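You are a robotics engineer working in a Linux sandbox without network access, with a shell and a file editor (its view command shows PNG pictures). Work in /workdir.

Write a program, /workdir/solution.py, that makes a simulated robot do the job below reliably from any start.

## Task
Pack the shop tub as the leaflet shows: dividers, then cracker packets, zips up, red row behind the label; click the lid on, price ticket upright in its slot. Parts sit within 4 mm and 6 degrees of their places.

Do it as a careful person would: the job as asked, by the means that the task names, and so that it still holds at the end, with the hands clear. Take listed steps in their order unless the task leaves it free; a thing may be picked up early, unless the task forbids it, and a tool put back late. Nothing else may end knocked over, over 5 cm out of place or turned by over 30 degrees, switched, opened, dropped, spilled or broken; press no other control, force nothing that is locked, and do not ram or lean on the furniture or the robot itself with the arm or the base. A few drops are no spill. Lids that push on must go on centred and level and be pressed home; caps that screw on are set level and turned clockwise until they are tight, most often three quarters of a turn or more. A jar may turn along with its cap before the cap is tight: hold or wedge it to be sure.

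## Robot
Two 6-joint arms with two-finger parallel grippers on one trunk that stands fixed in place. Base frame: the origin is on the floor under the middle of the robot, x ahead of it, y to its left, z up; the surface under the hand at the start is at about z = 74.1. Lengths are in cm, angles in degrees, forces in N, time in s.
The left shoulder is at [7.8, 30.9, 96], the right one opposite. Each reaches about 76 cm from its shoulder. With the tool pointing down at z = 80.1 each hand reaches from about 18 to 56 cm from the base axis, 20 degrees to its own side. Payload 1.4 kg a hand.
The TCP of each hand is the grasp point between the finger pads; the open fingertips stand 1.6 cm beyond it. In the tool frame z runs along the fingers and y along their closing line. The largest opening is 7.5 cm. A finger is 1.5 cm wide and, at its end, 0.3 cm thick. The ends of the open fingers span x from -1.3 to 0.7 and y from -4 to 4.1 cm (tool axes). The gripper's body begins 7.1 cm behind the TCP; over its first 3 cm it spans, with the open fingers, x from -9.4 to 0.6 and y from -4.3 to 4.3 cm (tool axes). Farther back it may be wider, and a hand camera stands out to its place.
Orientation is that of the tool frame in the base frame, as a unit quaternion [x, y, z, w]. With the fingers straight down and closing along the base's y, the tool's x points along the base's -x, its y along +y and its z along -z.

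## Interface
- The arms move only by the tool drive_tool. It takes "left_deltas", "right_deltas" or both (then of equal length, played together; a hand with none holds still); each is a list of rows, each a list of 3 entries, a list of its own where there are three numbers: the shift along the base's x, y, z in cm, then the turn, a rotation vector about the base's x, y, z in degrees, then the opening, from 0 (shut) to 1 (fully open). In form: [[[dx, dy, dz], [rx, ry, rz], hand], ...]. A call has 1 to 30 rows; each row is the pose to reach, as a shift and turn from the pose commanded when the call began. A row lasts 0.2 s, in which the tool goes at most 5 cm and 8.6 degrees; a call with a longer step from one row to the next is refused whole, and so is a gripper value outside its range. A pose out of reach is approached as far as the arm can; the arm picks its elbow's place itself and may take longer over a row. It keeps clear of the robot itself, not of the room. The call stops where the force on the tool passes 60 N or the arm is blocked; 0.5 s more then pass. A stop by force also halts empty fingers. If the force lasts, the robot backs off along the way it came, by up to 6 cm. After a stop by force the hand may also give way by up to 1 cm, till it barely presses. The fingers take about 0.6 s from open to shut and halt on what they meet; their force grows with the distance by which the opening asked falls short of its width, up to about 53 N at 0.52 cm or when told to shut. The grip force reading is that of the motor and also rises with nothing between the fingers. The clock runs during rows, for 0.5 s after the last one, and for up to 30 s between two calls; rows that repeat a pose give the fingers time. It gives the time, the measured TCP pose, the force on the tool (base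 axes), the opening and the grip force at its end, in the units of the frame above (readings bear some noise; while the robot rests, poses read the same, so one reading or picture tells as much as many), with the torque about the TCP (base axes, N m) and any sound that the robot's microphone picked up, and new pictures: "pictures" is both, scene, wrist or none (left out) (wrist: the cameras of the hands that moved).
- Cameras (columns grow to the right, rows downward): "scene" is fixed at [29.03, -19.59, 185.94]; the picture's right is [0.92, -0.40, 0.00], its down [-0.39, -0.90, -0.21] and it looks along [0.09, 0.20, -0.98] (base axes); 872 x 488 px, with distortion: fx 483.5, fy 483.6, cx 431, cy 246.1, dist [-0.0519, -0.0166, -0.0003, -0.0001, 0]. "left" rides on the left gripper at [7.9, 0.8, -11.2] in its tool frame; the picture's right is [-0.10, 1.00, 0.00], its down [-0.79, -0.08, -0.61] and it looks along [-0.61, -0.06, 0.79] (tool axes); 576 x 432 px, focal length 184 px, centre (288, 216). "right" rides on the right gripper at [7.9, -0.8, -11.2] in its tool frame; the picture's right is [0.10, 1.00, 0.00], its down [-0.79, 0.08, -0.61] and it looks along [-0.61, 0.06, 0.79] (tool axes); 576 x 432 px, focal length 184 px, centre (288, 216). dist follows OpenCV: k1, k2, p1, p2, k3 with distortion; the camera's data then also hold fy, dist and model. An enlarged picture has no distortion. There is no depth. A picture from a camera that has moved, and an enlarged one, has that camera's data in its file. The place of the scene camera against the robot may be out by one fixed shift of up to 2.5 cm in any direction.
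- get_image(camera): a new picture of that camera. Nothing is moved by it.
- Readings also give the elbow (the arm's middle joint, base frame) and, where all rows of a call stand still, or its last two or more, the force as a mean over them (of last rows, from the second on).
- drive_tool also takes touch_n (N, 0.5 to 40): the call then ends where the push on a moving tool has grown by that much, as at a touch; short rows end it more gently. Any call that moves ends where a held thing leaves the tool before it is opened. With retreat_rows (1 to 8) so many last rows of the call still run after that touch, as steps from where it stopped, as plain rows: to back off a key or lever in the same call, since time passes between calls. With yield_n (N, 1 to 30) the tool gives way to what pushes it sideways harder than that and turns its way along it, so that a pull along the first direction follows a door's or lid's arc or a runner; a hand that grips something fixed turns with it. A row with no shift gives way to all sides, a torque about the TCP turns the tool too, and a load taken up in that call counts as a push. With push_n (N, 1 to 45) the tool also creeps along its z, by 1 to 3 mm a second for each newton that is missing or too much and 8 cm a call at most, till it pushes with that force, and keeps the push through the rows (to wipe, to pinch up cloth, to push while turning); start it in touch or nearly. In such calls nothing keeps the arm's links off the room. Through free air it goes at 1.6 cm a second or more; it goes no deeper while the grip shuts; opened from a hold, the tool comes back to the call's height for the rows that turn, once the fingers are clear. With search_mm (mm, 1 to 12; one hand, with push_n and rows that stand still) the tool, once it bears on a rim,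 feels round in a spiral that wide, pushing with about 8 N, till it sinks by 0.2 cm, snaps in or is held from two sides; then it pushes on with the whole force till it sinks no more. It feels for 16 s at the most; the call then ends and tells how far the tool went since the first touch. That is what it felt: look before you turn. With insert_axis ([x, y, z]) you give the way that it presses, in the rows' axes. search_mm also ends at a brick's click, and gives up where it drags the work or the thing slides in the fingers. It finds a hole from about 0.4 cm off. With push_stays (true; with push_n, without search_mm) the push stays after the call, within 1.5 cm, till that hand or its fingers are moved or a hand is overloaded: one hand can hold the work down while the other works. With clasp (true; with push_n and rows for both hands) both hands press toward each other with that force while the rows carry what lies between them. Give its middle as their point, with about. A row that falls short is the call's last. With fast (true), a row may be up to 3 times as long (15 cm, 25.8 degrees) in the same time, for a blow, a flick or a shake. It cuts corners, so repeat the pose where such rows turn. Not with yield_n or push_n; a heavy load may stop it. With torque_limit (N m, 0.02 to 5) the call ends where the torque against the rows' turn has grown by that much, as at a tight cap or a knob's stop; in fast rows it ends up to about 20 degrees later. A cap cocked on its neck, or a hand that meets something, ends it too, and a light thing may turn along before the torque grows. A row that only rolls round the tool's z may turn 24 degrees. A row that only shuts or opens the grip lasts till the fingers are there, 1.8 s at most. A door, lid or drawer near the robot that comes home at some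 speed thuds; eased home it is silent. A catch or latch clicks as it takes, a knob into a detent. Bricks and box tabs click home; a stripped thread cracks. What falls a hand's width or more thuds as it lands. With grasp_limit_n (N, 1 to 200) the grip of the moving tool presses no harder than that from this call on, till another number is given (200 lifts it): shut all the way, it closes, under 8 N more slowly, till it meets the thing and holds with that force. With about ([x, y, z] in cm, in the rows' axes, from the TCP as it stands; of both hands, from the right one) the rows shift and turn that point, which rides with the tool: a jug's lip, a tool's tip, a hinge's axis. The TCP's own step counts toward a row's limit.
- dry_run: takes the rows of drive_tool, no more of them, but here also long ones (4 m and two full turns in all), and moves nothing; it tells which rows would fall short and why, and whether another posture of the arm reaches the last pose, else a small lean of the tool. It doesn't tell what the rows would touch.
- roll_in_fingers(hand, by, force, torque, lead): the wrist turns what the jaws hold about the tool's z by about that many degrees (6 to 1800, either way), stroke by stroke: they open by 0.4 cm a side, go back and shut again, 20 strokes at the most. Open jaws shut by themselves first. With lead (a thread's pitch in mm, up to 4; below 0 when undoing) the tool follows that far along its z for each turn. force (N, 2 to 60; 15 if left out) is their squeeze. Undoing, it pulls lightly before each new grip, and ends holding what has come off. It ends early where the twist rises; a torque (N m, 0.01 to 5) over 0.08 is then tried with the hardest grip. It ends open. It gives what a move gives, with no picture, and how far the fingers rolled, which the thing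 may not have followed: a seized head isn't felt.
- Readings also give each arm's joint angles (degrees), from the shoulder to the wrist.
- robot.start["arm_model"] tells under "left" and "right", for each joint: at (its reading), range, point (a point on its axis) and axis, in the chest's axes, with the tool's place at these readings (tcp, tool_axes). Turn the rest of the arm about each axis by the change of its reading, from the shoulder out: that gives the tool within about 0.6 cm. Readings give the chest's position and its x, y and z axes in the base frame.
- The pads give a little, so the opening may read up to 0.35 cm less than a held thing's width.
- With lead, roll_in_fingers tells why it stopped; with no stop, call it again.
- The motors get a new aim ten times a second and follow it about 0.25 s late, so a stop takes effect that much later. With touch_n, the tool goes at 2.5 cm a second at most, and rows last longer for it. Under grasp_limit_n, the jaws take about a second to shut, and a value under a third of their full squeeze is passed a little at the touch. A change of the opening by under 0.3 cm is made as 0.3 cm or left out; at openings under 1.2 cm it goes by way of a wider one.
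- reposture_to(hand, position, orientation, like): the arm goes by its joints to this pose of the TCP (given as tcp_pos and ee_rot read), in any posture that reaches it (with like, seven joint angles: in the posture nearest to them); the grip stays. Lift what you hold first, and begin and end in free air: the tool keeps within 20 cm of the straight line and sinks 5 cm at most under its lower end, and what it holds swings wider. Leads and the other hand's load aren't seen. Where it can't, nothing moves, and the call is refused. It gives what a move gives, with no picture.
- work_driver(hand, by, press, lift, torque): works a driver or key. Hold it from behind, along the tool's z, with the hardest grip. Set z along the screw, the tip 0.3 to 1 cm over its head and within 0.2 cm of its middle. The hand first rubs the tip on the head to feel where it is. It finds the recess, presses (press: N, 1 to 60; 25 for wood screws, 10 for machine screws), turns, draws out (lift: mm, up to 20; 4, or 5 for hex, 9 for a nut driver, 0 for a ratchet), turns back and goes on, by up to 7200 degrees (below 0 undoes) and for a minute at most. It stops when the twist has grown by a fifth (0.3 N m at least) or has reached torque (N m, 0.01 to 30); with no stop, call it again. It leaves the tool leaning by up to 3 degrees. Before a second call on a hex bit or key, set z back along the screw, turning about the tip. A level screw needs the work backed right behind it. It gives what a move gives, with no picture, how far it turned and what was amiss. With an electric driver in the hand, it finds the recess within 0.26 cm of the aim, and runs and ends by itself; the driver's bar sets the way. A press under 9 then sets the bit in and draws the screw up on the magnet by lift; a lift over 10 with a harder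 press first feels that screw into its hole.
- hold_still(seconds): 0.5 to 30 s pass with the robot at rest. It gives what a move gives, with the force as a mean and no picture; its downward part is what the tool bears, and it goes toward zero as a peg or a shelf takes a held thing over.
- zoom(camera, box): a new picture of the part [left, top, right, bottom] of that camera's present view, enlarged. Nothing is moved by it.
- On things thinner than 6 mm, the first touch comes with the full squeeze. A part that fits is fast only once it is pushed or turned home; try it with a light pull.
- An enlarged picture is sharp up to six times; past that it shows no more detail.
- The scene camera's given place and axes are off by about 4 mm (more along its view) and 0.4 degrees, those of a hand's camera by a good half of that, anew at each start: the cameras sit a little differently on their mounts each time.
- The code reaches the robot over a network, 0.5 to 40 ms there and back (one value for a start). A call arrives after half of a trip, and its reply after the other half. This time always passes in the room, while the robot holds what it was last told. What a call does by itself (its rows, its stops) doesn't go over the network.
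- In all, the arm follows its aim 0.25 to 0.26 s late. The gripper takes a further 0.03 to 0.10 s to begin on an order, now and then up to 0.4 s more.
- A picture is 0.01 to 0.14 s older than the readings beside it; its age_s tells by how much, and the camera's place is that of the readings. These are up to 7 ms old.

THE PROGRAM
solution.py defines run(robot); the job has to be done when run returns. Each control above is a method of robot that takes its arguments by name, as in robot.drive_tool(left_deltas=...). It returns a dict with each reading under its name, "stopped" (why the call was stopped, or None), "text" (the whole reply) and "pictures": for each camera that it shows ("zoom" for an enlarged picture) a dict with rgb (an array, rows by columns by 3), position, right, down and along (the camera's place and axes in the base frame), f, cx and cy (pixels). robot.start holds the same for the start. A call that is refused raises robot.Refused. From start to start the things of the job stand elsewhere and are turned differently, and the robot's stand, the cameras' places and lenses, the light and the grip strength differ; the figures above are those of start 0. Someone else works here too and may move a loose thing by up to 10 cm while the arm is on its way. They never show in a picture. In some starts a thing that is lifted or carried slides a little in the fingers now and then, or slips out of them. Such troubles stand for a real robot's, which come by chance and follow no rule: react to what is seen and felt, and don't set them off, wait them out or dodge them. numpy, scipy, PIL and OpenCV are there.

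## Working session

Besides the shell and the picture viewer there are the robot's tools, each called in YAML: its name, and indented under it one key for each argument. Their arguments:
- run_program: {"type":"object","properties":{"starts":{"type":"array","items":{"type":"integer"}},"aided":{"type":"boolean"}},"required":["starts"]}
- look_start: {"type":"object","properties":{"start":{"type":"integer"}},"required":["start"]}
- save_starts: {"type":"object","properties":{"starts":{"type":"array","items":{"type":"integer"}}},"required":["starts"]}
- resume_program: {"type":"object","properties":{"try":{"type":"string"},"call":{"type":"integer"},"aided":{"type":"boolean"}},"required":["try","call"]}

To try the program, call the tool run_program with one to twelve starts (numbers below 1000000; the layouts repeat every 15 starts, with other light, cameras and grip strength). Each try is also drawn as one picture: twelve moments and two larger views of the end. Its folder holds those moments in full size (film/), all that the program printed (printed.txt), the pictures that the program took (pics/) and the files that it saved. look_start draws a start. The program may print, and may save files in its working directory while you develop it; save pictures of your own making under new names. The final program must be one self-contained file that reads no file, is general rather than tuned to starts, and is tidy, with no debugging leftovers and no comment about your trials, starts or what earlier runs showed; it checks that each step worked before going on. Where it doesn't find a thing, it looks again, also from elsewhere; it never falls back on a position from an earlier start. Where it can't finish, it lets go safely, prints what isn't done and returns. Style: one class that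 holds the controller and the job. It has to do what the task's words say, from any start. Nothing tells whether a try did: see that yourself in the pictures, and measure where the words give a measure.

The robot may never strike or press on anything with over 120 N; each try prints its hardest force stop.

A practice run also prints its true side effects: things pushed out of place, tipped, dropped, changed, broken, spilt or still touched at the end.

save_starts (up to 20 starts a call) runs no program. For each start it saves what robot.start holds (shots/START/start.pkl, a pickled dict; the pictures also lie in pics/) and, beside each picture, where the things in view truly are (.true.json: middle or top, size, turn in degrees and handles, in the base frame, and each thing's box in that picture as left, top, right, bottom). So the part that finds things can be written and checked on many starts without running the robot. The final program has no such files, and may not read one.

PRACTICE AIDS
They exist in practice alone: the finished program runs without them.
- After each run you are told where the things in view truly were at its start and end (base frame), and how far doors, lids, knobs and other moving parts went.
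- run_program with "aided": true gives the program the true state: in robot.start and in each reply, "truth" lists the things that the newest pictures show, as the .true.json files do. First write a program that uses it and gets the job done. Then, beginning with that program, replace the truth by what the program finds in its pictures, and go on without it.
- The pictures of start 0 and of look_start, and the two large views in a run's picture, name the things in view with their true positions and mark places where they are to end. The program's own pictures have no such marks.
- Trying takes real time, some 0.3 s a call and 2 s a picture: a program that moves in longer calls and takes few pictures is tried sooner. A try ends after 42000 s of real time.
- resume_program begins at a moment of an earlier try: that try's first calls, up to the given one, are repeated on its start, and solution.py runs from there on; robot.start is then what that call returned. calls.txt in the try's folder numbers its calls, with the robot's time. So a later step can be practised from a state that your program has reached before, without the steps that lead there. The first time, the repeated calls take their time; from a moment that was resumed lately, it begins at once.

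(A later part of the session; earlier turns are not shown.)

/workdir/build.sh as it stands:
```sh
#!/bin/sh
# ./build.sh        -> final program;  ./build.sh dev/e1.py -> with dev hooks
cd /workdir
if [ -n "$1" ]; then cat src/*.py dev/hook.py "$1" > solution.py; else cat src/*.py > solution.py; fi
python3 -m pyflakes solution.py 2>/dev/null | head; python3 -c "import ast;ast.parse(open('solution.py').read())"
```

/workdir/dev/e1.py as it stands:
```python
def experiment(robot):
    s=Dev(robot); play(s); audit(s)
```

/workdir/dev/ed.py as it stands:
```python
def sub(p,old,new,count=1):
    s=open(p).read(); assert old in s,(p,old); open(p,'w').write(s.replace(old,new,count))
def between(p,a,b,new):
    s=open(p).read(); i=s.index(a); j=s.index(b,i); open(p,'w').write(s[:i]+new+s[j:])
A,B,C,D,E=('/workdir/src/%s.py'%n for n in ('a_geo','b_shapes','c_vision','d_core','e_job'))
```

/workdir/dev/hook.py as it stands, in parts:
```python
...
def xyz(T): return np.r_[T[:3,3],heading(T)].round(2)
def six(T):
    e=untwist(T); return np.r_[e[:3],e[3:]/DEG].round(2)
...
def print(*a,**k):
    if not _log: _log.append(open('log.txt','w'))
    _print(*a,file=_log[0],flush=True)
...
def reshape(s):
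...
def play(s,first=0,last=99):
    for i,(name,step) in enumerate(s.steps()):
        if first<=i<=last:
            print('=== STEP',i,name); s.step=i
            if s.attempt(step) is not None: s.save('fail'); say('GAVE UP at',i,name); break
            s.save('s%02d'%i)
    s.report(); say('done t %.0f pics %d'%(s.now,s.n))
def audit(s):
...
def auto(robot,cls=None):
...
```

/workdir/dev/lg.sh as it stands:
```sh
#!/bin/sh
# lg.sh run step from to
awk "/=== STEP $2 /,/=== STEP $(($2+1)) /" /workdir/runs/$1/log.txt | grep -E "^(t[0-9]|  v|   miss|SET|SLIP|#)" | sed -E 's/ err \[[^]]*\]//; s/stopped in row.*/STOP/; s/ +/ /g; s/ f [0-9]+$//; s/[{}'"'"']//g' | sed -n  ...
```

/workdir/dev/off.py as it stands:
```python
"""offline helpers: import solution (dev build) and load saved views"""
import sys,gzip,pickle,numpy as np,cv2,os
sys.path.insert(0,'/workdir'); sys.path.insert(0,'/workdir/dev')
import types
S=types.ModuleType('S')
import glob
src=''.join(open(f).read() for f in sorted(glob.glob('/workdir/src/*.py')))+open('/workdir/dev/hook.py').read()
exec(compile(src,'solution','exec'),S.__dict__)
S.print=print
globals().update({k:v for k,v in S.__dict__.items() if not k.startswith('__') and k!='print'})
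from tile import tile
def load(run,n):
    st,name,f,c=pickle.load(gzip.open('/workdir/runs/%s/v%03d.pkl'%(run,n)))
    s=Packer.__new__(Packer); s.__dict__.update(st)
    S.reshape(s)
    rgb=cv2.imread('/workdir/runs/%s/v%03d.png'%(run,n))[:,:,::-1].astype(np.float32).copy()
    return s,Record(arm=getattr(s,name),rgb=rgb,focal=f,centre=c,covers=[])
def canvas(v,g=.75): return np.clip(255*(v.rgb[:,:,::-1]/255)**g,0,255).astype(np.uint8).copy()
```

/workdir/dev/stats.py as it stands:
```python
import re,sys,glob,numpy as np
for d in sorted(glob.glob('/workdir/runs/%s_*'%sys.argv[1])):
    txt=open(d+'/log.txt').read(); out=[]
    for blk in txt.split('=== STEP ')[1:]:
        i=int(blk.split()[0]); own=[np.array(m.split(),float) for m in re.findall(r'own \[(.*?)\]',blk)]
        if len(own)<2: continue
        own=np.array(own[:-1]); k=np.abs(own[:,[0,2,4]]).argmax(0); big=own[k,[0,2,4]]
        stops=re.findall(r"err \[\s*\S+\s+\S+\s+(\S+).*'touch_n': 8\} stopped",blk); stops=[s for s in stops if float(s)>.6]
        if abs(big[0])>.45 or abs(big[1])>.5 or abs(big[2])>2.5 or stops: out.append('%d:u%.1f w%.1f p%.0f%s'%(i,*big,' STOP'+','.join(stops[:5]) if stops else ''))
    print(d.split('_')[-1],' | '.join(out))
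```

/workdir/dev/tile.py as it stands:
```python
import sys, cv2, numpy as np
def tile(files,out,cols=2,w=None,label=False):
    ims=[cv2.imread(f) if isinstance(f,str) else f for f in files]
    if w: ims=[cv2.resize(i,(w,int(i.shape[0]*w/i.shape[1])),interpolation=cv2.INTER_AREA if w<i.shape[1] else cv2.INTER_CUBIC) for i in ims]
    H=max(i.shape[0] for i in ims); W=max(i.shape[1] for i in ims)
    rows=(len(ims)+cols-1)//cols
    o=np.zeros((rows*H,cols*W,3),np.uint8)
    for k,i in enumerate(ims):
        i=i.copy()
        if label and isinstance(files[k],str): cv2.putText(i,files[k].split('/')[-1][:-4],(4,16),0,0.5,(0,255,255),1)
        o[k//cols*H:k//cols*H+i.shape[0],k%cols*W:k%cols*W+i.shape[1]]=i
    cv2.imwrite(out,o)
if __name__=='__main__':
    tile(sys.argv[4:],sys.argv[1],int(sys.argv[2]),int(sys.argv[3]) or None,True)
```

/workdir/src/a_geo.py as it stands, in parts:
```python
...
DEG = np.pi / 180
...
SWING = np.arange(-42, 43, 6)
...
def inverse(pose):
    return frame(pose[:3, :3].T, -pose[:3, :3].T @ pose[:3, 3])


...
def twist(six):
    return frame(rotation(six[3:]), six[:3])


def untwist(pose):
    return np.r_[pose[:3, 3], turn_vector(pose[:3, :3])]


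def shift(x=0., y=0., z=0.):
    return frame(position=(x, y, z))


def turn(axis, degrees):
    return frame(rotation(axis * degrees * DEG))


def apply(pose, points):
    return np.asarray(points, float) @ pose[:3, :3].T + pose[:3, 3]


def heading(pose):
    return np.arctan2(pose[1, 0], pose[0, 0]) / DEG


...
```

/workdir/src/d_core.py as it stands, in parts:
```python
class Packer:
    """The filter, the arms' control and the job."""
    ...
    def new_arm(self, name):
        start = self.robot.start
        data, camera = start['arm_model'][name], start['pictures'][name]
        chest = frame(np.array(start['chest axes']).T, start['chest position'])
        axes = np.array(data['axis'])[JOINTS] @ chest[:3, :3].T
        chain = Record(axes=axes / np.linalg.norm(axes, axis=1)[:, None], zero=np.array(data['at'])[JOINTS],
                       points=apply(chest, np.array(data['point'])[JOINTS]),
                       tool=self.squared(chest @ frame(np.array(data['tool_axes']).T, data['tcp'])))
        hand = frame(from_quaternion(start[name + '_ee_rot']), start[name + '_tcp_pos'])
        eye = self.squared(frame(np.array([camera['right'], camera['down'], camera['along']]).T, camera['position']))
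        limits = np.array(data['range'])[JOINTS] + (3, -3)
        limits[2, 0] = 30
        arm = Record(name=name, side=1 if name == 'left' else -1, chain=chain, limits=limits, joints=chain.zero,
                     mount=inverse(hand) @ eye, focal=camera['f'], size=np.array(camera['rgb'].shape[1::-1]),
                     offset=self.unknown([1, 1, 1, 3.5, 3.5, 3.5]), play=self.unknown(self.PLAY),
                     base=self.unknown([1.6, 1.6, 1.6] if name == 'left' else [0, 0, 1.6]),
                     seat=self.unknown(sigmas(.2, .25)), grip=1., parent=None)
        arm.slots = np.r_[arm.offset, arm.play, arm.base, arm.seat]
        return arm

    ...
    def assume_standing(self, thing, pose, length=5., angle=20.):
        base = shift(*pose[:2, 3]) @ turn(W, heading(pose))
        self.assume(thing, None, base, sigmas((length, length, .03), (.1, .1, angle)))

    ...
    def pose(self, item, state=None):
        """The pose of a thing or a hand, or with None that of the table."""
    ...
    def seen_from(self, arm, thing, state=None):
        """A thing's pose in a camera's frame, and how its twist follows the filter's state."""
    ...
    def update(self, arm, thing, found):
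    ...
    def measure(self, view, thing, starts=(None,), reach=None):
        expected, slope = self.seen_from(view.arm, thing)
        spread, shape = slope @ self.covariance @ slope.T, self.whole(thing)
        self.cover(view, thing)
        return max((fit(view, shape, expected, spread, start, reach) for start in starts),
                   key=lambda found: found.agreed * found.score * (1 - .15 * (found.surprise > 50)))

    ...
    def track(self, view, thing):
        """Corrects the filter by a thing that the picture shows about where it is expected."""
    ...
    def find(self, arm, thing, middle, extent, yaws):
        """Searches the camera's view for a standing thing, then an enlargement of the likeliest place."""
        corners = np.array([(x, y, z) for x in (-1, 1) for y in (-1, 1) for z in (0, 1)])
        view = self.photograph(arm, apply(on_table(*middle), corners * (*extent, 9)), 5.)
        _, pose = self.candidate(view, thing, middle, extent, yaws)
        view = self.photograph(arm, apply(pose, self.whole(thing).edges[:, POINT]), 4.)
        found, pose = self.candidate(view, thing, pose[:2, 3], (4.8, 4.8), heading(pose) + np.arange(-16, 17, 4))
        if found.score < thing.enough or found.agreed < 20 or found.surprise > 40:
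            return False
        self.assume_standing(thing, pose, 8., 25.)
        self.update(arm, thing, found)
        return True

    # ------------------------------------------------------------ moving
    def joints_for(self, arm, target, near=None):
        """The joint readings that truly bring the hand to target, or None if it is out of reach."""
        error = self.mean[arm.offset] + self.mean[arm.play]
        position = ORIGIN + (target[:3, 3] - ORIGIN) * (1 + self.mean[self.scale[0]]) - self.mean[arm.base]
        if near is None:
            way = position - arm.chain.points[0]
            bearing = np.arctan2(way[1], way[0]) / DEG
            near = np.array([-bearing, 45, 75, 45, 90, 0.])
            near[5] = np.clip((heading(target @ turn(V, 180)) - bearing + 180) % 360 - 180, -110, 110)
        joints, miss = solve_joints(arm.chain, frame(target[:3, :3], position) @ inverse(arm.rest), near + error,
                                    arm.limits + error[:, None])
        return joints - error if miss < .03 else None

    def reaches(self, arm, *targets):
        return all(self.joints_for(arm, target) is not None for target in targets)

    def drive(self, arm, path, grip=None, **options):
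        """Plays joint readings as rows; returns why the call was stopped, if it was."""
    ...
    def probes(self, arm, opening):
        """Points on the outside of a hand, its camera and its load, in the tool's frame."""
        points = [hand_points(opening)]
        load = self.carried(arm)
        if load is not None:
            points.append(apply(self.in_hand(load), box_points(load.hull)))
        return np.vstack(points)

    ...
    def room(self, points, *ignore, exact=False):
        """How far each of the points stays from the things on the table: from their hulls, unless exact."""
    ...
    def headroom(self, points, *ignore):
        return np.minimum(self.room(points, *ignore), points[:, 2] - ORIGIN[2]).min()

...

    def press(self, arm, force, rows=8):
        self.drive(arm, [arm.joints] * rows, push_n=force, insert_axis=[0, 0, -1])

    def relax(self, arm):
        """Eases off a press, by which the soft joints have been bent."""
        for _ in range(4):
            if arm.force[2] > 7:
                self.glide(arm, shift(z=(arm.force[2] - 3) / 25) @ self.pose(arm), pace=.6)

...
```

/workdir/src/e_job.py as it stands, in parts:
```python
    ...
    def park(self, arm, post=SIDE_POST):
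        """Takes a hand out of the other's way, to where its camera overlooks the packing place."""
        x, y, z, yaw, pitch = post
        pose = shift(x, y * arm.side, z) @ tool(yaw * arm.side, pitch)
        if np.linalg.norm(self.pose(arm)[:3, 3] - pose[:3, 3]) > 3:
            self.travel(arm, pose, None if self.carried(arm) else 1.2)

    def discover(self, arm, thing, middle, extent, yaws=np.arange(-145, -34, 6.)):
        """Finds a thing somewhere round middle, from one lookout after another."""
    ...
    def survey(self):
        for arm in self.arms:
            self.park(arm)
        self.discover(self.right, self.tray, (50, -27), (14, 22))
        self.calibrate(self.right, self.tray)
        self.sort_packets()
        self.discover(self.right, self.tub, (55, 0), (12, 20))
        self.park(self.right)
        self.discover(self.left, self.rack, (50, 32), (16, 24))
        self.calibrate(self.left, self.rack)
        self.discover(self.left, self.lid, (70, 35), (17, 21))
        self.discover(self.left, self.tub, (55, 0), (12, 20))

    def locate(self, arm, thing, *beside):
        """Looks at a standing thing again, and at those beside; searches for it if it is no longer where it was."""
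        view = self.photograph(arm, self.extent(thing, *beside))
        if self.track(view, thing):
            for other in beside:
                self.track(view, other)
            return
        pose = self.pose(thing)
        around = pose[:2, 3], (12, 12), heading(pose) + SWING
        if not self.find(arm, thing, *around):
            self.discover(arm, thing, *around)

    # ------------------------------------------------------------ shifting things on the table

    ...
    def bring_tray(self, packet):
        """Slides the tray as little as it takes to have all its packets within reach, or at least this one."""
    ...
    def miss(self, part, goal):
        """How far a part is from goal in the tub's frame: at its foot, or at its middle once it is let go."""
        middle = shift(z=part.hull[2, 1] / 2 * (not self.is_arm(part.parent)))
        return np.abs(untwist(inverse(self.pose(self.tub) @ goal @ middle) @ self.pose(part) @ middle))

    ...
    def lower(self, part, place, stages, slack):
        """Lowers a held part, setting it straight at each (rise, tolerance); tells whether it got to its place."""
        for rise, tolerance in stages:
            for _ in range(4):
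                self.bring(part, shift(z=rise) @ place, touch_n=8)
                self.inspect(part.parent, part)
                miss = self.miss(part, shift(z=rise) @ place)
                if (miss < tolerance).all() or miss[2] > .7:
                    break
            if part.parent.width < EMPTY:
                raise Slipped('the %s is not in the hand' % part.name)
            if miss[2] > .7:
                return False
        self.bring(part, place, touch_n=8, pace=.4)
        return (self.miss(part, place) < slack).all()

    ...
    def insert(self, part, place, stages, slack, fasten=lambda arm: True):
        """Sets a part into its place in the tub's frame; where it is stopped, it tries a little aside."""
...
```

```bash
cd /workdir && cat >> dev/off.py <<'E'
def state(run,name):
    s=Packer.__new__(Packer); s.__dict__.update(pickle.load(open('/workdir/runs/%s/%s.pkl'%(run,name),'rb'))); S.reshape(s); return s
E
cat > dev/t1.py <<'E'
from off import *
s=state('049_start57','fail'); print(xyz(s.pose(s.tray)),xyz(s.pose(s.tub)))
def slide(arm,stand,goal,grasps,opening):
    print('goal',xyz(goal)); pr=s.probes(arm,opening)
    for g in grasps:
        P=[s.pose(stand),goal]
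        pts=apply(P[0]@g,pr); k=s.room(pts,stand).argmin()
        print(g[:3,3],[s.reaches(arm,p@g,shift(z=1.5)@p@g) for p in P],s.headroom(pts,stand).round(2),pr[k],s.joints_for(arm,P[0]@g))
s.slide=slide
s.bring_tray([p for p in s.packets if p.name.startswith('red')][2])
E
cd dev && python3 t1.py; cd ..; sh dev/lg.sh 049_start60 21 1 60 | cut -c1-130
```

```text
[ 56.61 -13.89  74.   -92.04] [ 38.04  -0.75  74.02 -90.02]
goal [ 48.61 -21.89  74.   -80.04]
[ 8.35 -8.59  3.24] [True, False] 0.41 [-6.5  -0.85 -4.  ] [ 11.12  43.06  90.51  44.13  74.96 -72.11]
[ 8.35 -8.59  3.24] [True, False] 1.04 [-1.24 -5.   -7.  ] [  7.13  42.02  93.13  41.71  64.9  -75.57]
[ 5.35 -8.59  3.24] [False, True] 0.48 [ 0.75  0.85 -5.6 ] None
[ 5.35 -8.59  3.24] [False, True] -0.63 [10.   1.  -9.9] None
[ 6.85 -8.59  3.24] [False, True] 0.73 [ 0.8  5.  -7. ] None
[ 6.85 -8.59  3.24] [False, True] -0.63 [10.   1.  -9.9] None
[ 1.5  -3.78  3.24] [True, False] -0.88 [-4.08  3.3  -4.  ] [ 17.49  57.04  64.29  54.73  75.46 -65.56]
[ 1.5  -3.78  3.24] [True, False] -0.88 [-1.67  3.3  -4.  ] [ 14.13  54.14  70.57  49.    65.64 -67.94]
[-1.5  -3.78  3.24] [False, True] -0.88 [-1.67 -3.3  -4.  ] None
[-1.5  -3.78  3.24] [False, True] -0.88 [-1.67 -3.3  -4.  ] None
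[ 0.   -3.78  3.24] [False, True] -0.88 [-1.67 -3.3  -4.  ] None
[ 0.   -3.78  3.24] [False, True] -0.88 [-1.67 -3.3  -4.  ] None
t953.5 l [40.09 36.45 84.18] w 2.11 F [-1.8 0.1 -0.5] snap
 v245 l track rack ok sc 0.91 n 100 sur 0.4 d [-0.04 -0.12 -0.05 -0.19 0.03 0.1 ]
t955.1 l [40.01 36.37 81.7 ] w 2.11 F [-0.9 0.8 1.2] snap
t956.6 l [40.07 36.39 79.11] w 2.11 F [-0.7 -0.7 -0.3] touch_n: 12 snap
t957.8 l [40.05 36.41 79.07] w 0.09 F [-0.7 -0.8 0.1] grasp_limit_n: 200 snap
t959.3 l [40.08 36.38 85.85] w 0.09 F [-0.4 -0.3 -1.2] snap
t966.1 l [36.18 -0.5 92.39] w 0.09 F [0.4 0.1 0.3] snap
 v246 r track tub ok sc 0.97 n 105 sur 2.2 d [ 0.22 -0.13 -0.06 0.06 -0.05 0.02]
 v246 r track ticket ok sc 0.83 n 27 sur 0.1 d [-0.08 -0.03 -0.01 0.03 0.02 -0.04]
t967.4 l [36.1 -0.75 91.7 ] w 0.09 F [ 1.3 -1. 1.1] touch_n: 8 snap
 v247 r track tub ok sc 0.99 n 105 sur 0.5 d [ 0.03 -0. 0.01 0.04 -0.05 -0.02]
 v247 r track ticket ok sc 0.94 n 31 sur 0.0 d [-0. -0.01 0.02 0.02 0.05 -0.01]
 v248 l track tub ok sc 0.84 n 87 sur 1.7 d [-0.19 0.13 -0.12 0.06 0.17 -0.02]
 v248 l track ticket ok sc 0.99 n 27 sur 0.3 d [-0.01 0.01 0.01 -0.09 -0.05 0.08]
 miss [-0.18 0.06 0.07 -0.08 0.24 0.07] own [-0.1 0.01 0. 0.01 -0.05 -0.1 ]
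t969.2 l [36.01 -0.72 91.02] w 0.09 F [-0.4 1. 0.3] touch_n: 8 snap
 v249 r track tub ok sc 0.98 n 105 sur 0.4 d [ 0.02 -0.01 0.01 0.02 -0.03 -0.01]
 v249 r track ticket ok sc 0.91 n 30 sur 0.0 d [ 0. -0. 0.01 0.02 0.01 0.01]
 v250 l JOLT tub ok sc 0.86 n 86 sur 0.8 d [-0.1 0.04 -0.05 -0.03 -0.02 -0.07]
 v250 l track ticket ok sc 1.00 n 27 sur 0.1 d [ 0.01 -0. -0.01 -0.08 -0.05 0.05]
 miss [-0.14 0.11 0.12 -0.05 0.06 0.18] own [-0.1 0.01 -0.02 -0.03 -0.09 -0.07]
t970.9 l [36.16 -0.63 90.93] w 0.09 F [-0.3 1.2 -0.3] touch_n: 8 snap
 v251 r track tub ok sc 0.98 n 105 sur 2.2 d [ 0.1 -0.04 0. 0.01 -0.02 0.04]
 v251 r track ticket ok sc 0.89 n 29 sur 0.1 d [ 0.01 0.01 -0. 0.03 0. -0.02]
 v252 l track tub ok sc 0.89 n 91 sur 0.8 d [-0.02 -0.03 -0.01 -0.04 0.02 0.08]
 v252 l track ticket ok sc 1.00 n 27 sur 0.1 d [ 0. 0. -0. -0.05 -0.03 0.03]
 miss [ 0.02 -0.06 -0.01 -0. -0.02 -0.04] own [-0.07 0.01 -0.01 -0.06 -0.14 -0.07]
t973.0 l [36.08 -0.68 90.56] w 0.09 F [-0.4 1. 0.5] touch_n: 8 STOP
 v253 r track tub ok sc 0.98 n 105 sur 0.3 d [ 0.02 -0.01 0. 0. -0.01 0.01]
 v253 r track ticket ok sc 0.80 n 25 sur 0.2 d [ 0.03 0.01 0.01 0.03 -0.07 -0.02]
 v254 l track tub ok sc 0.81 n 83 sur 0.2 d [ 0.01 0. -0.01 -0. -0.04 -0.06]
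 v254 l track ticket ok sc 1.00 n 27 sur 0.1 d [ 0. 0. -0. -0.03 -0.02 0.02]
 miss [ 0.06 -0. 0.83 -0.04 -0.15 -0.33] own [-0.06 0.01 -0.01 -0.09 -0.2 -0.08]
t974.7 l [36.08 -0.7 91.47] w 0.09 F [ 0.1 0.7 -1. ] snap
t978.3 r [ 15.13 -12.02 103.95] w 1.33 F [-0.5 -0.3 0. ] snap
t980.0 l [36.07 -0.71 92.34] w 0.09 F [ 0.6 -0.1 0. ] snap
 v255 r track tub ok sc 0.95 n 97 sur 1.9 d [-0.31 0.1 0.1 0.07 0.23 0.07]
 v255 r track ticket ok sc 0.73 n 25 sur 0.1 d [ 0.14 0.01 0. 0.08 -0.31 -0.18]
t981.4 l [36.03 -0.82 91.73] w 0.09 F [ 0.4 -0.4 0.9] touch_n: 8 snap
 v256 r track tub ok sc 0.96 n 99 sur 0.3 d [-0.02 0.01 -0.02 -0.03 0.02 0. ]
 v256 r track ticket ok sc 0.74 n 26 sur 0.1 d [ 0.03 -0.01 0.01 0.02 0.07 -0.05]
 v257 l track tub ok sc 0.82 n 84 sur 0.5 d [-0.03 -0.05 -0.01 -0.05 0.04 -0.15]
 v257 l track ticket ok sc 0.97 n 29 sur 0.1 d [ 0.01 -0.01 -0. -0.21 -0.2 0.03]
 miss [ 0.09 -0.02 -0.02 -0.15 -0.45 0.26] own [ 0.15 0.01 -0.04 -0.14 -0.72 -0.29]
t983.2 l [36.1 -0.83 90.95] w 0.09 F [ 1. -0.7 -0.3] touch_n: 8 snap
 v258 r track tub ok sc 0.95 n 97 sur 0.2 d [-0.01 0.01 -0.01 -0.02 0.02 0.01]
 v258 r track ticket ok sc 0.77 n 27 sur 0.2 d [-0.01 0.02 -0.03 0.06 -0. -0.05]
 v259 l track tub ok sc 0.87 n 85 sur 0.6 d [-0.06 0.02 -0.01 -0.01 0.04 0.03]
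 v259 l track ticket ok sc 0.99 n 29 sur 0.0 d [ 0. -0. -0. -0.05 -0.07 0.02]
 miss [ 0.01 0.01 -0.03 -0.1 -0. 0.27] own [ 0.16 0.01 -0.04 -0.17 -0.76 -0.3 ]
t985.4 l [36.12 -0.91 90.44] w 0.09 F [-0.4 -0.3 1.6] touch_n: 8 STOP
 v260 r track tub ok sc 0.96 n 98 sur 1.6 d [-0.04 0.02 0.03 0.01 0.06 0.02]
 v260 r track ticket ok sc 0.72 n 20 sur 0.0 d [ 0. -0. 0. -0.01 -0. -0.03]
 v261 l track tub ok sc 0.88 n 84 sur 1.5 d [-0.03 -0.02 -0.08 -0.07 0.02 -0. ]
 v261 l track ticket ok sc 1.00 n 23 sur 0.0 d [-0. 0. 0. -0. -0.02 -0.01]
 miss [-0.06 -0.08 0.74 -0.45 0.25 -0.01] own [ 0.17 0.01 -0.05 -0.18 -0.77 -0.34]
t987.1 l [36.05 -0.88 91.59] w 0.09 F [-0.1 -0.1 -0.3] snap
t990.7 r [ 28.07 -24.95 106.03] w 1.33 F [0.5 0.2 0.6] snap
t992.4 l [36.07 -0.78 92.19] w 0.09 F [-0.4 1.3 -1. ] snap
 v262 r track tub ok sc 0.99 n 106 sur 1.5 d [ 0.25 -0.01 -0.11 -0.08 -0.17 -0.24]
```

```bash
cd /workdir && sh dev/lg.sh 049_start60 21 | grep -A5 "STOP" | grep miss | cut -c1-60; sh dev/lg.sh 049_start60 21 | grep miss | tail -4; grep "audit price" runs/049_start60/log.txt; for r in runs/049_*; do echo $r $(sh dev/lg.sh ${r#runs/} 21 | grep miss | tail -2 | head -1 | cut -c1-50) $(sh dev/lg.sh ${r#runs/} 21 | grep -c miss); done; python3 dev/tile.py /tmp/a.png 2 760 runs/049_start60/o253.jpg runs/049_start60/o254.jpg runs/049_start60/o260.jpg runs/049_start55/o005.jpg
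```

```text
 miss [ 0.06 -0. 0.83 -0.04 -0.15 -0.33] own [-0.06 0.01 -0.
 miss [-0.06 -0.08 0.74 -0.45 0.25 -0.01] own [ 0.17 0.01 -0
 miss [-0. 0.03 0.85 -0.08 0.04 -0.13] own [-0.12 0.03 0.02 
 miss [-0.03 0.12 0.82 -0.19 0.38 0.06] own [ 0.09 0. 0.01 -
 miss [ 0.1 -0.09 0.79 -0.55 -0.28 0.17] own [-0.21 0.02 0.0
 miss [ 0.04 -0.03 0.84 -0.2 0.31 0.11] own [-0.03 0.01 -0.0
 miss [-0.01 -0.03 0.94 -0.17 0.43 -0.35] own [-0.21 0.04 0.
 miss [0.04 0.1 0.71 0.06 0.17 0.11] own [-0.02 0.02 -0.03 -
 miss [-0.01 0.05 0.13 -0.2 0.08 -0.01] own [-0.24 0.02 0.01 -0.11 -0.66 -0.3 ]
 miss [-0.01 -0. 0.06 -0.18 0.1 -0.04] own [-0.23 0.02 0.01 -0.08 -0.67 -0.32]
 miss [-0.02 -0.02 0.04 0.16 -0.06 0.08] own [-0.23 0.02 0.01 -0.08 -0.67 -0.32]
 miss [-0.03 0.01 0.08 0.42 0.16 0.08] own [-0.03 0.01 0.08 0.42 0.16 0.08]
  audit price ticket [-0.1   0.   -0.13] yaw 0.0 tilt 0.0
runs/049_start53 miss [-0.06 0. -0.03 0.11 0.17 -0.09] own [ 0.06 8
runs/049_start54 miss [-0.01 -0.05 0. -0.1 0.02 0.16] own [ 0.17 - 11
runs/049_start55 0
runs/049_start56 miss [ 0.05 0.06 0.01 -0.04 0.1 -0.16] own [ 0.29 7
runs/049_start57 0
runs/049_start58 miss [-0.08 -0.03 0.09 -0.09 0.13 0.1 ] own [ 0.0 24
runs/049_start59 miss [-0.06 -0.03 0.03 0.09 -0.01 -0.16] own [-0. 10
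runs/049_start60 miss [-0.02 -0.02 0.04 0.16 -0.06 0.08] own [-0.2 32
runs/049_start61 miss [ 0. 0.03 -0.01 0.15 -0.12 -0.01] own [-0.09 7
runs/049_start62 miss [ 0.03 -0.04 0.03 0.03 -0.12 -0.32] own [ 0. 7
runs/049_start63 miss [ 0.01 0.1 -0.02 0.26 -0.05 -0.09] own [-0.0 30
runs/049_start64 miss [-0.02 -0.03 0.04 -0.08 0.18 0.08] own [ 0.2 13
```

View /tmp/a.png

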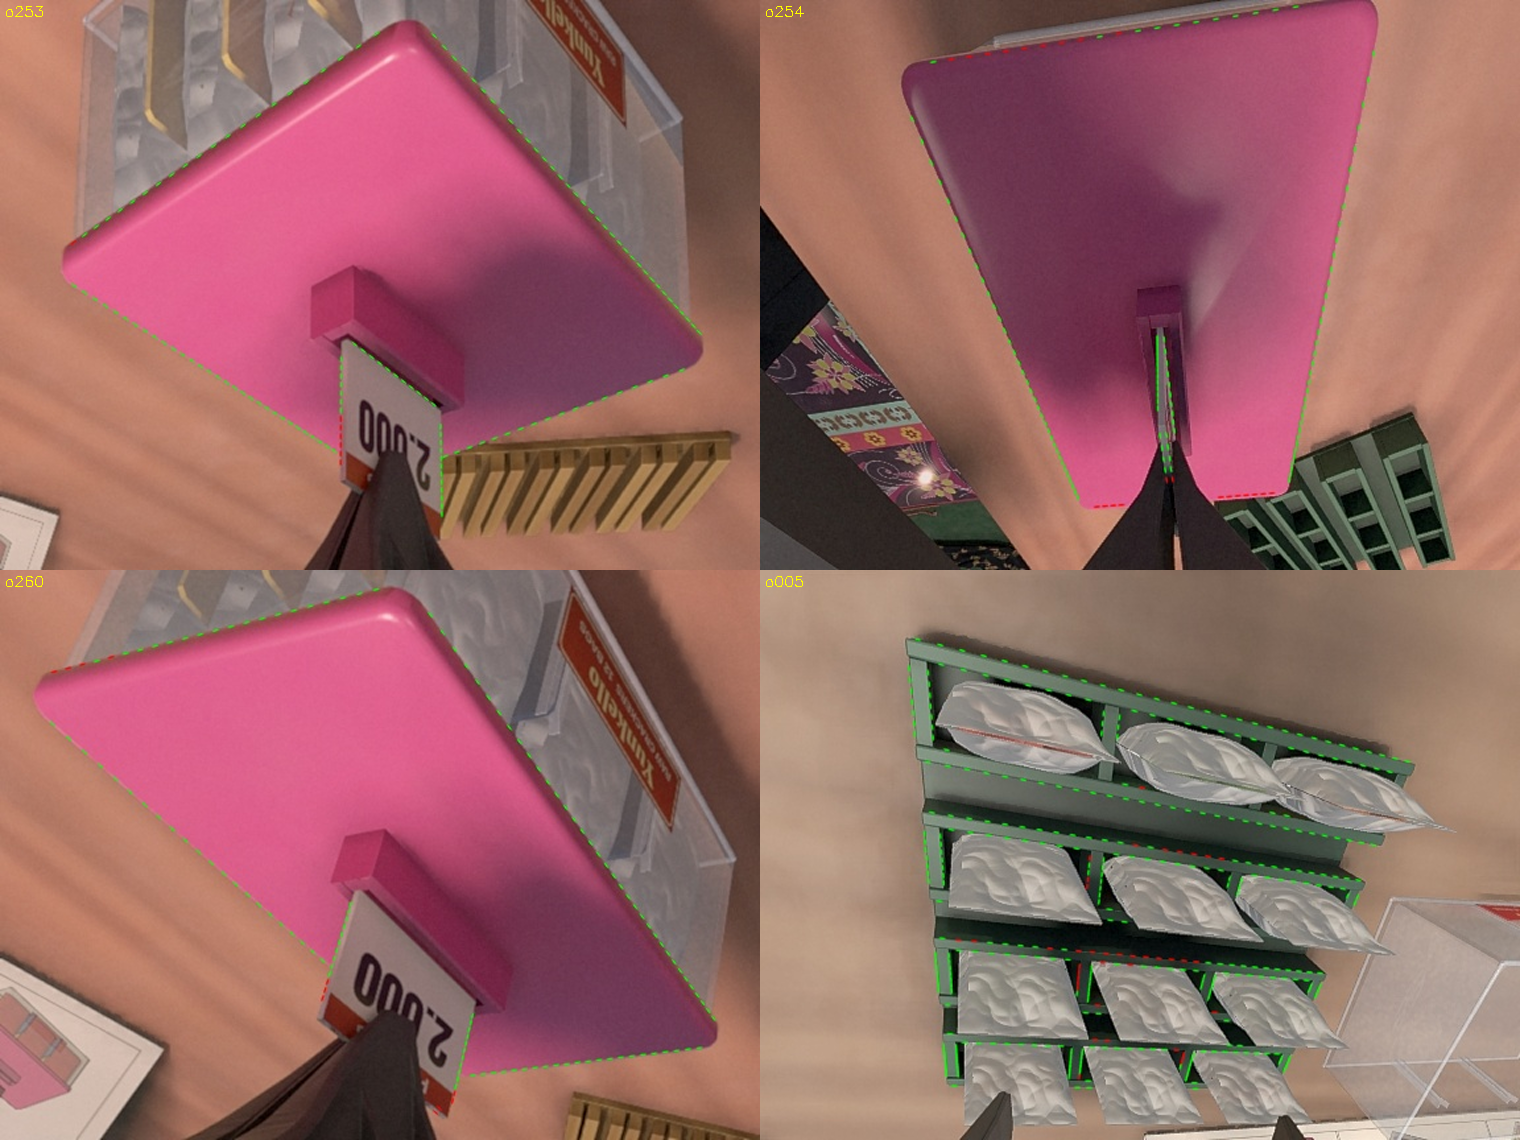

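```bash
cd /workdir && python3 - <<'E'
import sys; sys.path.insert(0,'dev')
from ed import *
sub(D,"""            way = position - arm.chain.points[0]
            bearing = np.arctan2(way[1], way[0]) / DEG
            near = np.array([-bearing, 45, 75, 45, 90, 0.])
            near[5] = np.clip((heading(target @ turn(V, 180)) - bearing + 180) % 360 - 180, -110, 110)
""","""            bearing = self.bearing(arm, position)
            spin = np.clip((heading(target @ turn(V, 180)) - bearing + 180) % 360 - 180, -110, 110)
            near = np.array([-arm.side * bearing, 45, 75, 45, 90, arm.side * spin])
""")
sub(D,"[1.6, 1.6, 1.6] if name == 'left'","[2.5, 2.5, 1.6] if name == 'left'")
sub(D,"""        self.assume_standing(thing, pose, 8., 25.)
        self.update(arm, thing, found)
        return True
""","""        expected, slope = self.seen_from(arm, thing)
        away = untwist(inverse(expected) @ found.pose)[:2]
        if away @ np.linalg.solve(slope[:2] @ self.covariance @ slope[:2].T, away) > 12:
            self.assume_standing(thing, pose, 8., 25.)
        self.update(arm, thing, found)
        return True
""")
sub(E,"""        self.discover(self.right, self.tub, (55, 0), (12, 20))
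""","")
sub(E,"""        self.discover(self.left, self.tub, (55, 0), (12, 20))
""","""        self.discover(self.left, self.tub, (55, 0), (12, 20))
        self.seek(self.right, self.tub)

    def seek(self, arm, thing):
        \"\"\"Searches for a thing round its last known place, first without moving.\"\"\"
        pose = self.pose(thing)
        around = pose[:2, 3], (12, 12), heading(pose) + SWING
        if not self.find(arm, thing, *around):
            self.park(self.other(arm))
            self.discover(arm, thing, *around)
""")
between(E,"""        if self.track(view, thing):
            for other in beside:""","    # ------------------------------------------------------------ shifting","""        if not self.track(view, thing):
            return self.seek(arm, thing)
        for other in beside:
            self.track(view, other)

""")
sub(E,"""                if (miss < tolerance).all() or miss[2] > .7:
                    break
""","""                if miss[2] > .7 and part is self.ticket:
                    self.press(part.parent, 5, search_mm=3)
                    self.relax(part.parent)
                elif (miss < tolerance).all() or miss[2] > .7:
                    break
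""")
sub(D,"""    def press(self, arm, force, rows=8):
        self.drive(arm, [arm.joints] * rows, push_n=force, insert_axis=[0, 0, -1])""","""    def press(self, arm, force, rows=8, **options):
        self.drive(arm, [arm.joints] * rows, push_n=force, insert_axis=[0, 0, -1], **options)""")
E
cd dev; python3 t1.py | head -8; cd ..; python3 dev/stats.py 049; for r in runs/049_*; do grep -E "v00[56] |v020" $r/log.txt | sed -E 's/ +/ /g; s/ (tray|rack) ok//; s/ f [0-9]+//; s/ n [0-9]+//; s/(\[ ?\S+ \S+ \S+)[^]]*/\1/' | tr '\n' ' '; echo; done; grep -h "SAVED s20" runs/049_start{58,60,63}/log.txt
cat > dev/e3.py <<'E'
def experiment(robot):
    s=auto(robot); first=int(s.resumed[1:])+1; play(s,first,first+N); audit(s)
N=0
E
./build.sh dev/e3.py
```

```text
[ 56.61 -13.89  74.   -92.04] [ 38.04  -0.75  74.02 -90.02]
goal [ 48.61 -21.89  74.   -80.04]
[ 8.35 -8.59  3.24] [True, True] 0.41 [-6.5  -0.85 -4.  ] [ 11.12  43.06  90.51  44.13  74.96 -72.11]
[ 8.35 -8.59  3.24] [True, True] 1.04 [-1.24 -5.   -7.  ] [  7.13  42.02  93.14  41.71  64.9  -75.57]
[ 5.35 -8.59  3.24] [True, True] 0.48 [ 0.75  0.85 -5.6 ] [ 14.99  46.88  83.49  55.73 104.03 111.89]
[ 5.35 -8.59  3.24] [False, True] -0.63 [10.   1.  -9.9] None
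[ 6.85 -8.59  3.24] [True, True] 0.73 [ 0.8  5.  -7. ] [ 13.12  45.89  85.31  54.41 104.18 109.95]
[ 6.85 -8.59  3.24] [True, True] -0.63 [10.   1.  -9.9] [ 16.89  49.37  79.67  61.25 113.23 115.  ]
start53 20:u0.1 w0.1 p0 STOP0.68
start54 21:u0.3 w-0.1 p1 STOP0.83
start55 
start56 12:u-0.4 w-0.6 p2
start57 
start58 3:u0.0 w-0.1 p-0 STOP2.92 | 15:u0.5 w0.2 p-5 STOP1.41 | 21:u0.2 w-0.6 p1 STOP0.67,0.77,0.84,0.72
start59 20:u0.0 w-0.5 p1 STOP0.68 | 21:u-0.2 w-0.3 p1 STOP0.75
start60 3:u-0.0 w-0.6 p1 | 21:u-0.3 w0.1 p-1 STOP0.79,0.66,0.76,0.71,0.76
start61 20:u0.4 w0.0 p0 STOP0.64
start62 20:u0.1 w-0.3 p1 STOP0.65,0.62
start63 21:u-0.3 w-0.5 p-1 STOP0.72,0.74,0.91,0.8,0.81
start64 15:u-0.4 w-0.1 p2 STOP4.53 | 21:u0.4 w-0.3 p2 STOP0.82
 v005 r track sc 0.79 sur 0.9 d [ 0.08 -0.18 -0.05]  v006 r track sc 0.74 sur 1.2 d [ 0.22 0.28 0.11]  v020 l track sc 0.90 sur 1.1 d [ 0.07 -0. 0.11] 
 v005 r track sc 0.74 sur 2.0 d [ 0.14 0.06 0.25]  v006 r track sc 0.70 sur 0.9 d [ 0.31 0.05 0.09]  v020 l track sc 0.86 sur 1.4 d [ 0.21 0.1 0.11] 
 v005 r JOLT sc 0.50 sur 9.3 d [-0.89 1.14 0.]  v006 r JOLT sc 0.65 sur 5.2 d [ 0.58 -0.86 0.05]  v020 l track sc 0.88 sur 11.4 d [ 0.45 -0.44 0.12] 
 v005 r track sc 0.81 sur 1.0 d [ 0.14 0.07 0.06]  v006 r track sc 0.76 sur 0.6 d [ 0.21 0.09 0.01]  v020 l cand 8.0s [ 41.33 30.19 73.3] sc 0.86 sur 0.8 d [0. 0. 0. 0. 0. 0.] 
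 v005 r track sc 0.90 sur 1.8 d [ 0.17 0.02 0.06]  v006 r track sc 0.85 sur 1.2 d [-0.33 -0.02 -0.02]  v020 l track sc 0.85 sur 0.9 d [ 0.08 0.01 0.09] 
 v005 r track sc 0.84 sur 1.6 d [ 0.18 0.06 0.07]  v006 r track sc 0.86 sur 0.4 d [ 0.09 0.19 0.06]  v020 l track sc 0.85 sur 2.1 d [ 0.09 -0.1 0.1] 
 v005 r track sc 0.89 sur 0.5 d [ 0.11 0.02 -0.02]  v006 r track sc 0.92 sur 0.5 d [ 0.03 0.04 0.04]  v020 l cand 6.8s [ 49.78 24.09 73.46] sc 0.90 sur 0.2 d [0. 0. 0. 0. 0. 0.] 
 v005 r JOLT sc 0.54 sur 2.6 d [-0.01 0.81 0.2]  v006 r track sc 0.64 sur 5.2 d [-0. -0.69 -0.06]  v020 l cand 8.4s [ 47.12 32.08 73.53] sc 0.91 sur 0.5 d [0. 0. 0. 0. 0. 0.] 
 v005 r track sc 0.81 sur 0.8 d [ 0.18 0.03 -0.07]  v006 r track sc 0.86 sur 0.5 d [-0.14 0.03 0.07]  v020 l cand 10.3s [ 55.22 26.6 73.75] sc 0.92 sur 0.2 d [0. 0. 0. 0. 0. 0.] 
 v005 r track sc 0.86 sur 0.4 d [ 0.05 -0.04 0.01]  v006 r track sc 0.86 sur 0.2 d [ 0.08 -0.03 0.05]  v020 l track sc 0.89 sur 0.9 d [ 0.1 -0.17 -0.07] 
 v005 r track sc 0.78 sur 1.2 d [ 0.07 0.11 0.18]  v006 r track sc 0.82 sur 1.0 d [-0.09 0.22 0.01]  v020 l cand 8.1s [ 50.41 30.5 73.26] sc 0.90 sur 0.2 d [0. 0. 0. 0. 0. 0.] 
 v005 r track sc 0.87 sur 0.4 d [-0.07 -0.01 0.1]  v006 r track sc 0.85 sur 1.9 d [-0.21 0.31 0.17]  v020 l cand 9.2s [ 48.08 25.52 73.46] sc 0.94 sur 0.4 d [0. 0. 0. 0. 0. 0.] 
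SAVED s20 t 809.1 call 560
SAVED s20 t 946.6 call 573
SAVED s20 t 850.6 call 557
```

```bash
cd /workdir && cat > dev/t2.py <<'E'
from off import *
for run,n,name in (('049_start55',5,'tray'),('049_start60',5,'tray'),('049_start55',20,'rack')):
    for k in range(6):
        s,v=load(run,n); t=getattr(s,name); a=v.arm
        s.covariance[a.play[k],a.play[k]]+=9; e,sl=s.seen_from(a,t)
        f=s.measure(v,t,[e@twist(sl[:,a.play[k]]*d) for d in np.arange(-4,4.1,.7)],reach=5); s.update(a,t,f)
        print(run,n,k,'sc %.2f sur %.1f'%(f.score,f.surprise),s.mean[a.play],six(inverse(e)@f.pose),a.joints if k==0 else '')
E
cd dev; python3 t2.py
```

```text
049_start55 5 0 sc 0.13 sur 0.2 [-1.13 -0.01 -0.    0.02  0.01 -0.02] [-0.89 -0.1  -0.06 -0.    0.02  1.11] [-5.5 53.9 35.6 81.1 73.4 -8.9]
049_start55 5 1 sc 0.10 sur 1.9 [-0.01  3.94  0.01  0.01 -0.02  0.03] [ 0.06  1.42  3.03  3.91 -0.27  0.06] 
049_start55 5 2 sc 0.08 sur 0.3 [ 0.   -0.    1.65  0.03 -0.    0.  ] [ 0.07  1.11  0.59  1.68 -0.09  0.01] 
049_start55 5 3 sc 0.16 sur 1.1 [-0.05 -0.    0.    1.67 -0.02  0.14] [ 0.03  1.28 -0.13  1.67 -0.2   0.32] 
049_start55 5 4 sc 0.11 sur 0.4 [-0.02 -0.03 -0.01  0.02  1.34  0.01] [-0.85  0.01  0.07  0.02  1.29  0.16] 
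049_start55 5 5 sc 0.05 sur 0.3 [-0.01 -0.02 -0.02 -0.02 -0.    1.11] [ 0.14 -0.06 -0.13  0.2  -0.11  1.1 ] 
049_start60 5 0 sc 0.32 sur 1.2 [-0.24  0.06  0.04  0.06 -0.03  0.1 ] [-0.    0.31  0.21  0.23 -0.15  0.38] [-4.5 56.6 33.7 82.8 73.2 -6.5]
049_start60 5 1 sc 0.37 sur 2.9 [-0.1   0.19  0.03  0.15  0.11  0.12] [-0.    0.48  0.22  0.3  -0.18  0.41] 
049_start60 5 2 sc 0.37 sur 1.9 [-0.1  -0.02  0.58  0.04  0.11  0.12] [ 0.    0.49  0.22  0.44 -0.26  0.41] 
049_start60 5 3 sc 0.31 sur 1.4 [-0.06  0.05  0.03  0.21  0.05  0.13] [-0.    0.31  0.2   0.28 -0.13  0.31] 
049_start60 5 4 sc 0.31 sur 1.4 [-0.04  0.05  0.04  0.07  0.16  0.14] [-0.01  0.3   0.2   0.26 -0.02  0.3 ] 
049_start60 5 5 sc 0.32 sur 1.3 [-0.04  0.04  0.04  0.07  0.09  0.39] [-0.    0.29  0.22  0.22 -0.07  0.46] 
049_start55 20 0 sc 0.71 sur 4.8 [-0.63  0.11 -0.02 -0.26  0.05 -0.09] [ 0.45 -0.44  0.11  0.07  0.1  -0.55] [  5.7  47.7  46.6  83.  102.9  11. ]
049_start55 20 1 sc 0.88 sur 9.6 [-0.2   0.4  -0.07 -0.3   0.26  0.1 ] [ 0.46 -0.44  0.13  0.16 -0.06 -0.59] 
049_start55 20 2 sc 0.51 sur 6.3 [-0.08  0.13 -0.28 -0.26 -0.    0.05] [-0.04 -0.44  0.12  0.06  0.44 -0.3 ] 
049_start55 20 3 sc 0.53 sur 2.6 [-0.05  0.08  0.03 -0.79 -0.03  0.05] [-0.09 -0.49  0.19 -0.13  0.5  -0.25] 
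049_start55 20 4 sc 0.88 sur 8.7 [-0.13  0.12 -0.02 -0.31  0.6   0.13] [ 0.46 -0.44  0.12  0.08 -0.1  -0.6 ] 
049_start55 20 5 sc 0.48 sur 5.5 [-0.14  0.04 -0.03 -0.18  0.19  0.08] [ 0.35 -0.33 -0.05  0.15  0.06 -0.42] 
```

resume_program:
  try: "049_start60"
  call: 573
  aided: true

```text
start 60: the program ran to its end; ended at 1066 s after 58 calls; force stops 0; side effects: none; picture: runs/050_start60/film.png
truly, at the start (base frame, cm): shop tub middle [52.2, 3.5, 78.8], turned -78.0 degrees; red cracker packet middle [49.8, -26.6, 78.8], turned -62.0 degrees; red cracker packet middle [55.0, -16.4, 78.8], turned -62.0 degrees; red cracker packet middle [48.8, -34.6, 78.8], turned -62.0 degrees; orange cracker packet middle [42.7, -22.9, 78.8], turned -62.0 degrees; orange cracker packet middle [61.1, -28.1, 78.8], turned -62.0 degrees; orange cracker packet middle [53.9, -24.4, 78.8], turned -62.0 degrees; green cracker packet middle [50.9, -18.6, 78.8], turned -62.0 degrees; green cracker packet middle [45.7, -28.7, 78.8], turned -62.0 degrees; green cracker packet middle [57.0, -30.3, 78.8], turned -62.0 degrees; white cracker packet middle [58.0, -22.3, 78.8], turned -62.0 degrees; white cracker packet middle [46.8, -20.8, 78.8], turned -62.0 degrees; white cracker packet middle [52.9, -32.4, 78.8], turned -62.0 degrees; short divider middle [42.7, 33.9, 77.2], turned -127.0 degrees; short divider middle [44.6, 32.5, 77.2], turned -127.0 degrees; long divider middle [46.5, 31.0, 77.2], turned -127.0 degrees
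truly, at the end (base frame, cm): shop tub middle [37.3, -0.1, 78.8], turned -90.0 degrees; red cracker packet middle [33.1, -0.2, 78.6], turned 90.0 degrees; red cracker packet middle [33.2, 5.6, 78.6], turned 90.0 degrees; red cracker packet middle [33.1, -6.0, 78.6], turned 90.0 degrees; orange cracker packet middle [35.8, -6.0, 78.6], turned 90.0 degrees; green cracker packet middle [38.7, -6.1, 78.6], turned 90.0 degrees; white cracker packet middle [41.6, -6.1, 78.6], turned 90.0 degrees; short divider middle [37.3, -3.1, 77.0], turned -180.0 degrees; short divider middle [37.3, 2.9, 77.0], turned -180.0 degrees; long divider middle [40.1, -0.1, 77.0], turned 90.0 degrees; long divider middle [37.3, -0.1, 77.0], turned 90.0 degrees; long divider middle [34.6, -0.1, 77.0], turned 90.0 degrees; price ticket middle [37.3, -0.1, 86.8], turned 90.0 degrees; shop tub lid middle [37.3, -0.1, 84.2], turned -90.0 degrees; bag rack middle [51.9, -25.5, 75.8], turned -62.0 degrees; divider stand middle [45.5, 31.8, 75.0], turned -127.0 degrees
resume (np.float64(0.060000000000002274), '049_start60', 's20')
done t 1065 pics 269
AUDIT pac12 0.28 y0 t0; div5 0.11 y0 t0; tic1 0.14 y0 t0; lid1 0.17 y0 t0;
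real 234 s
```

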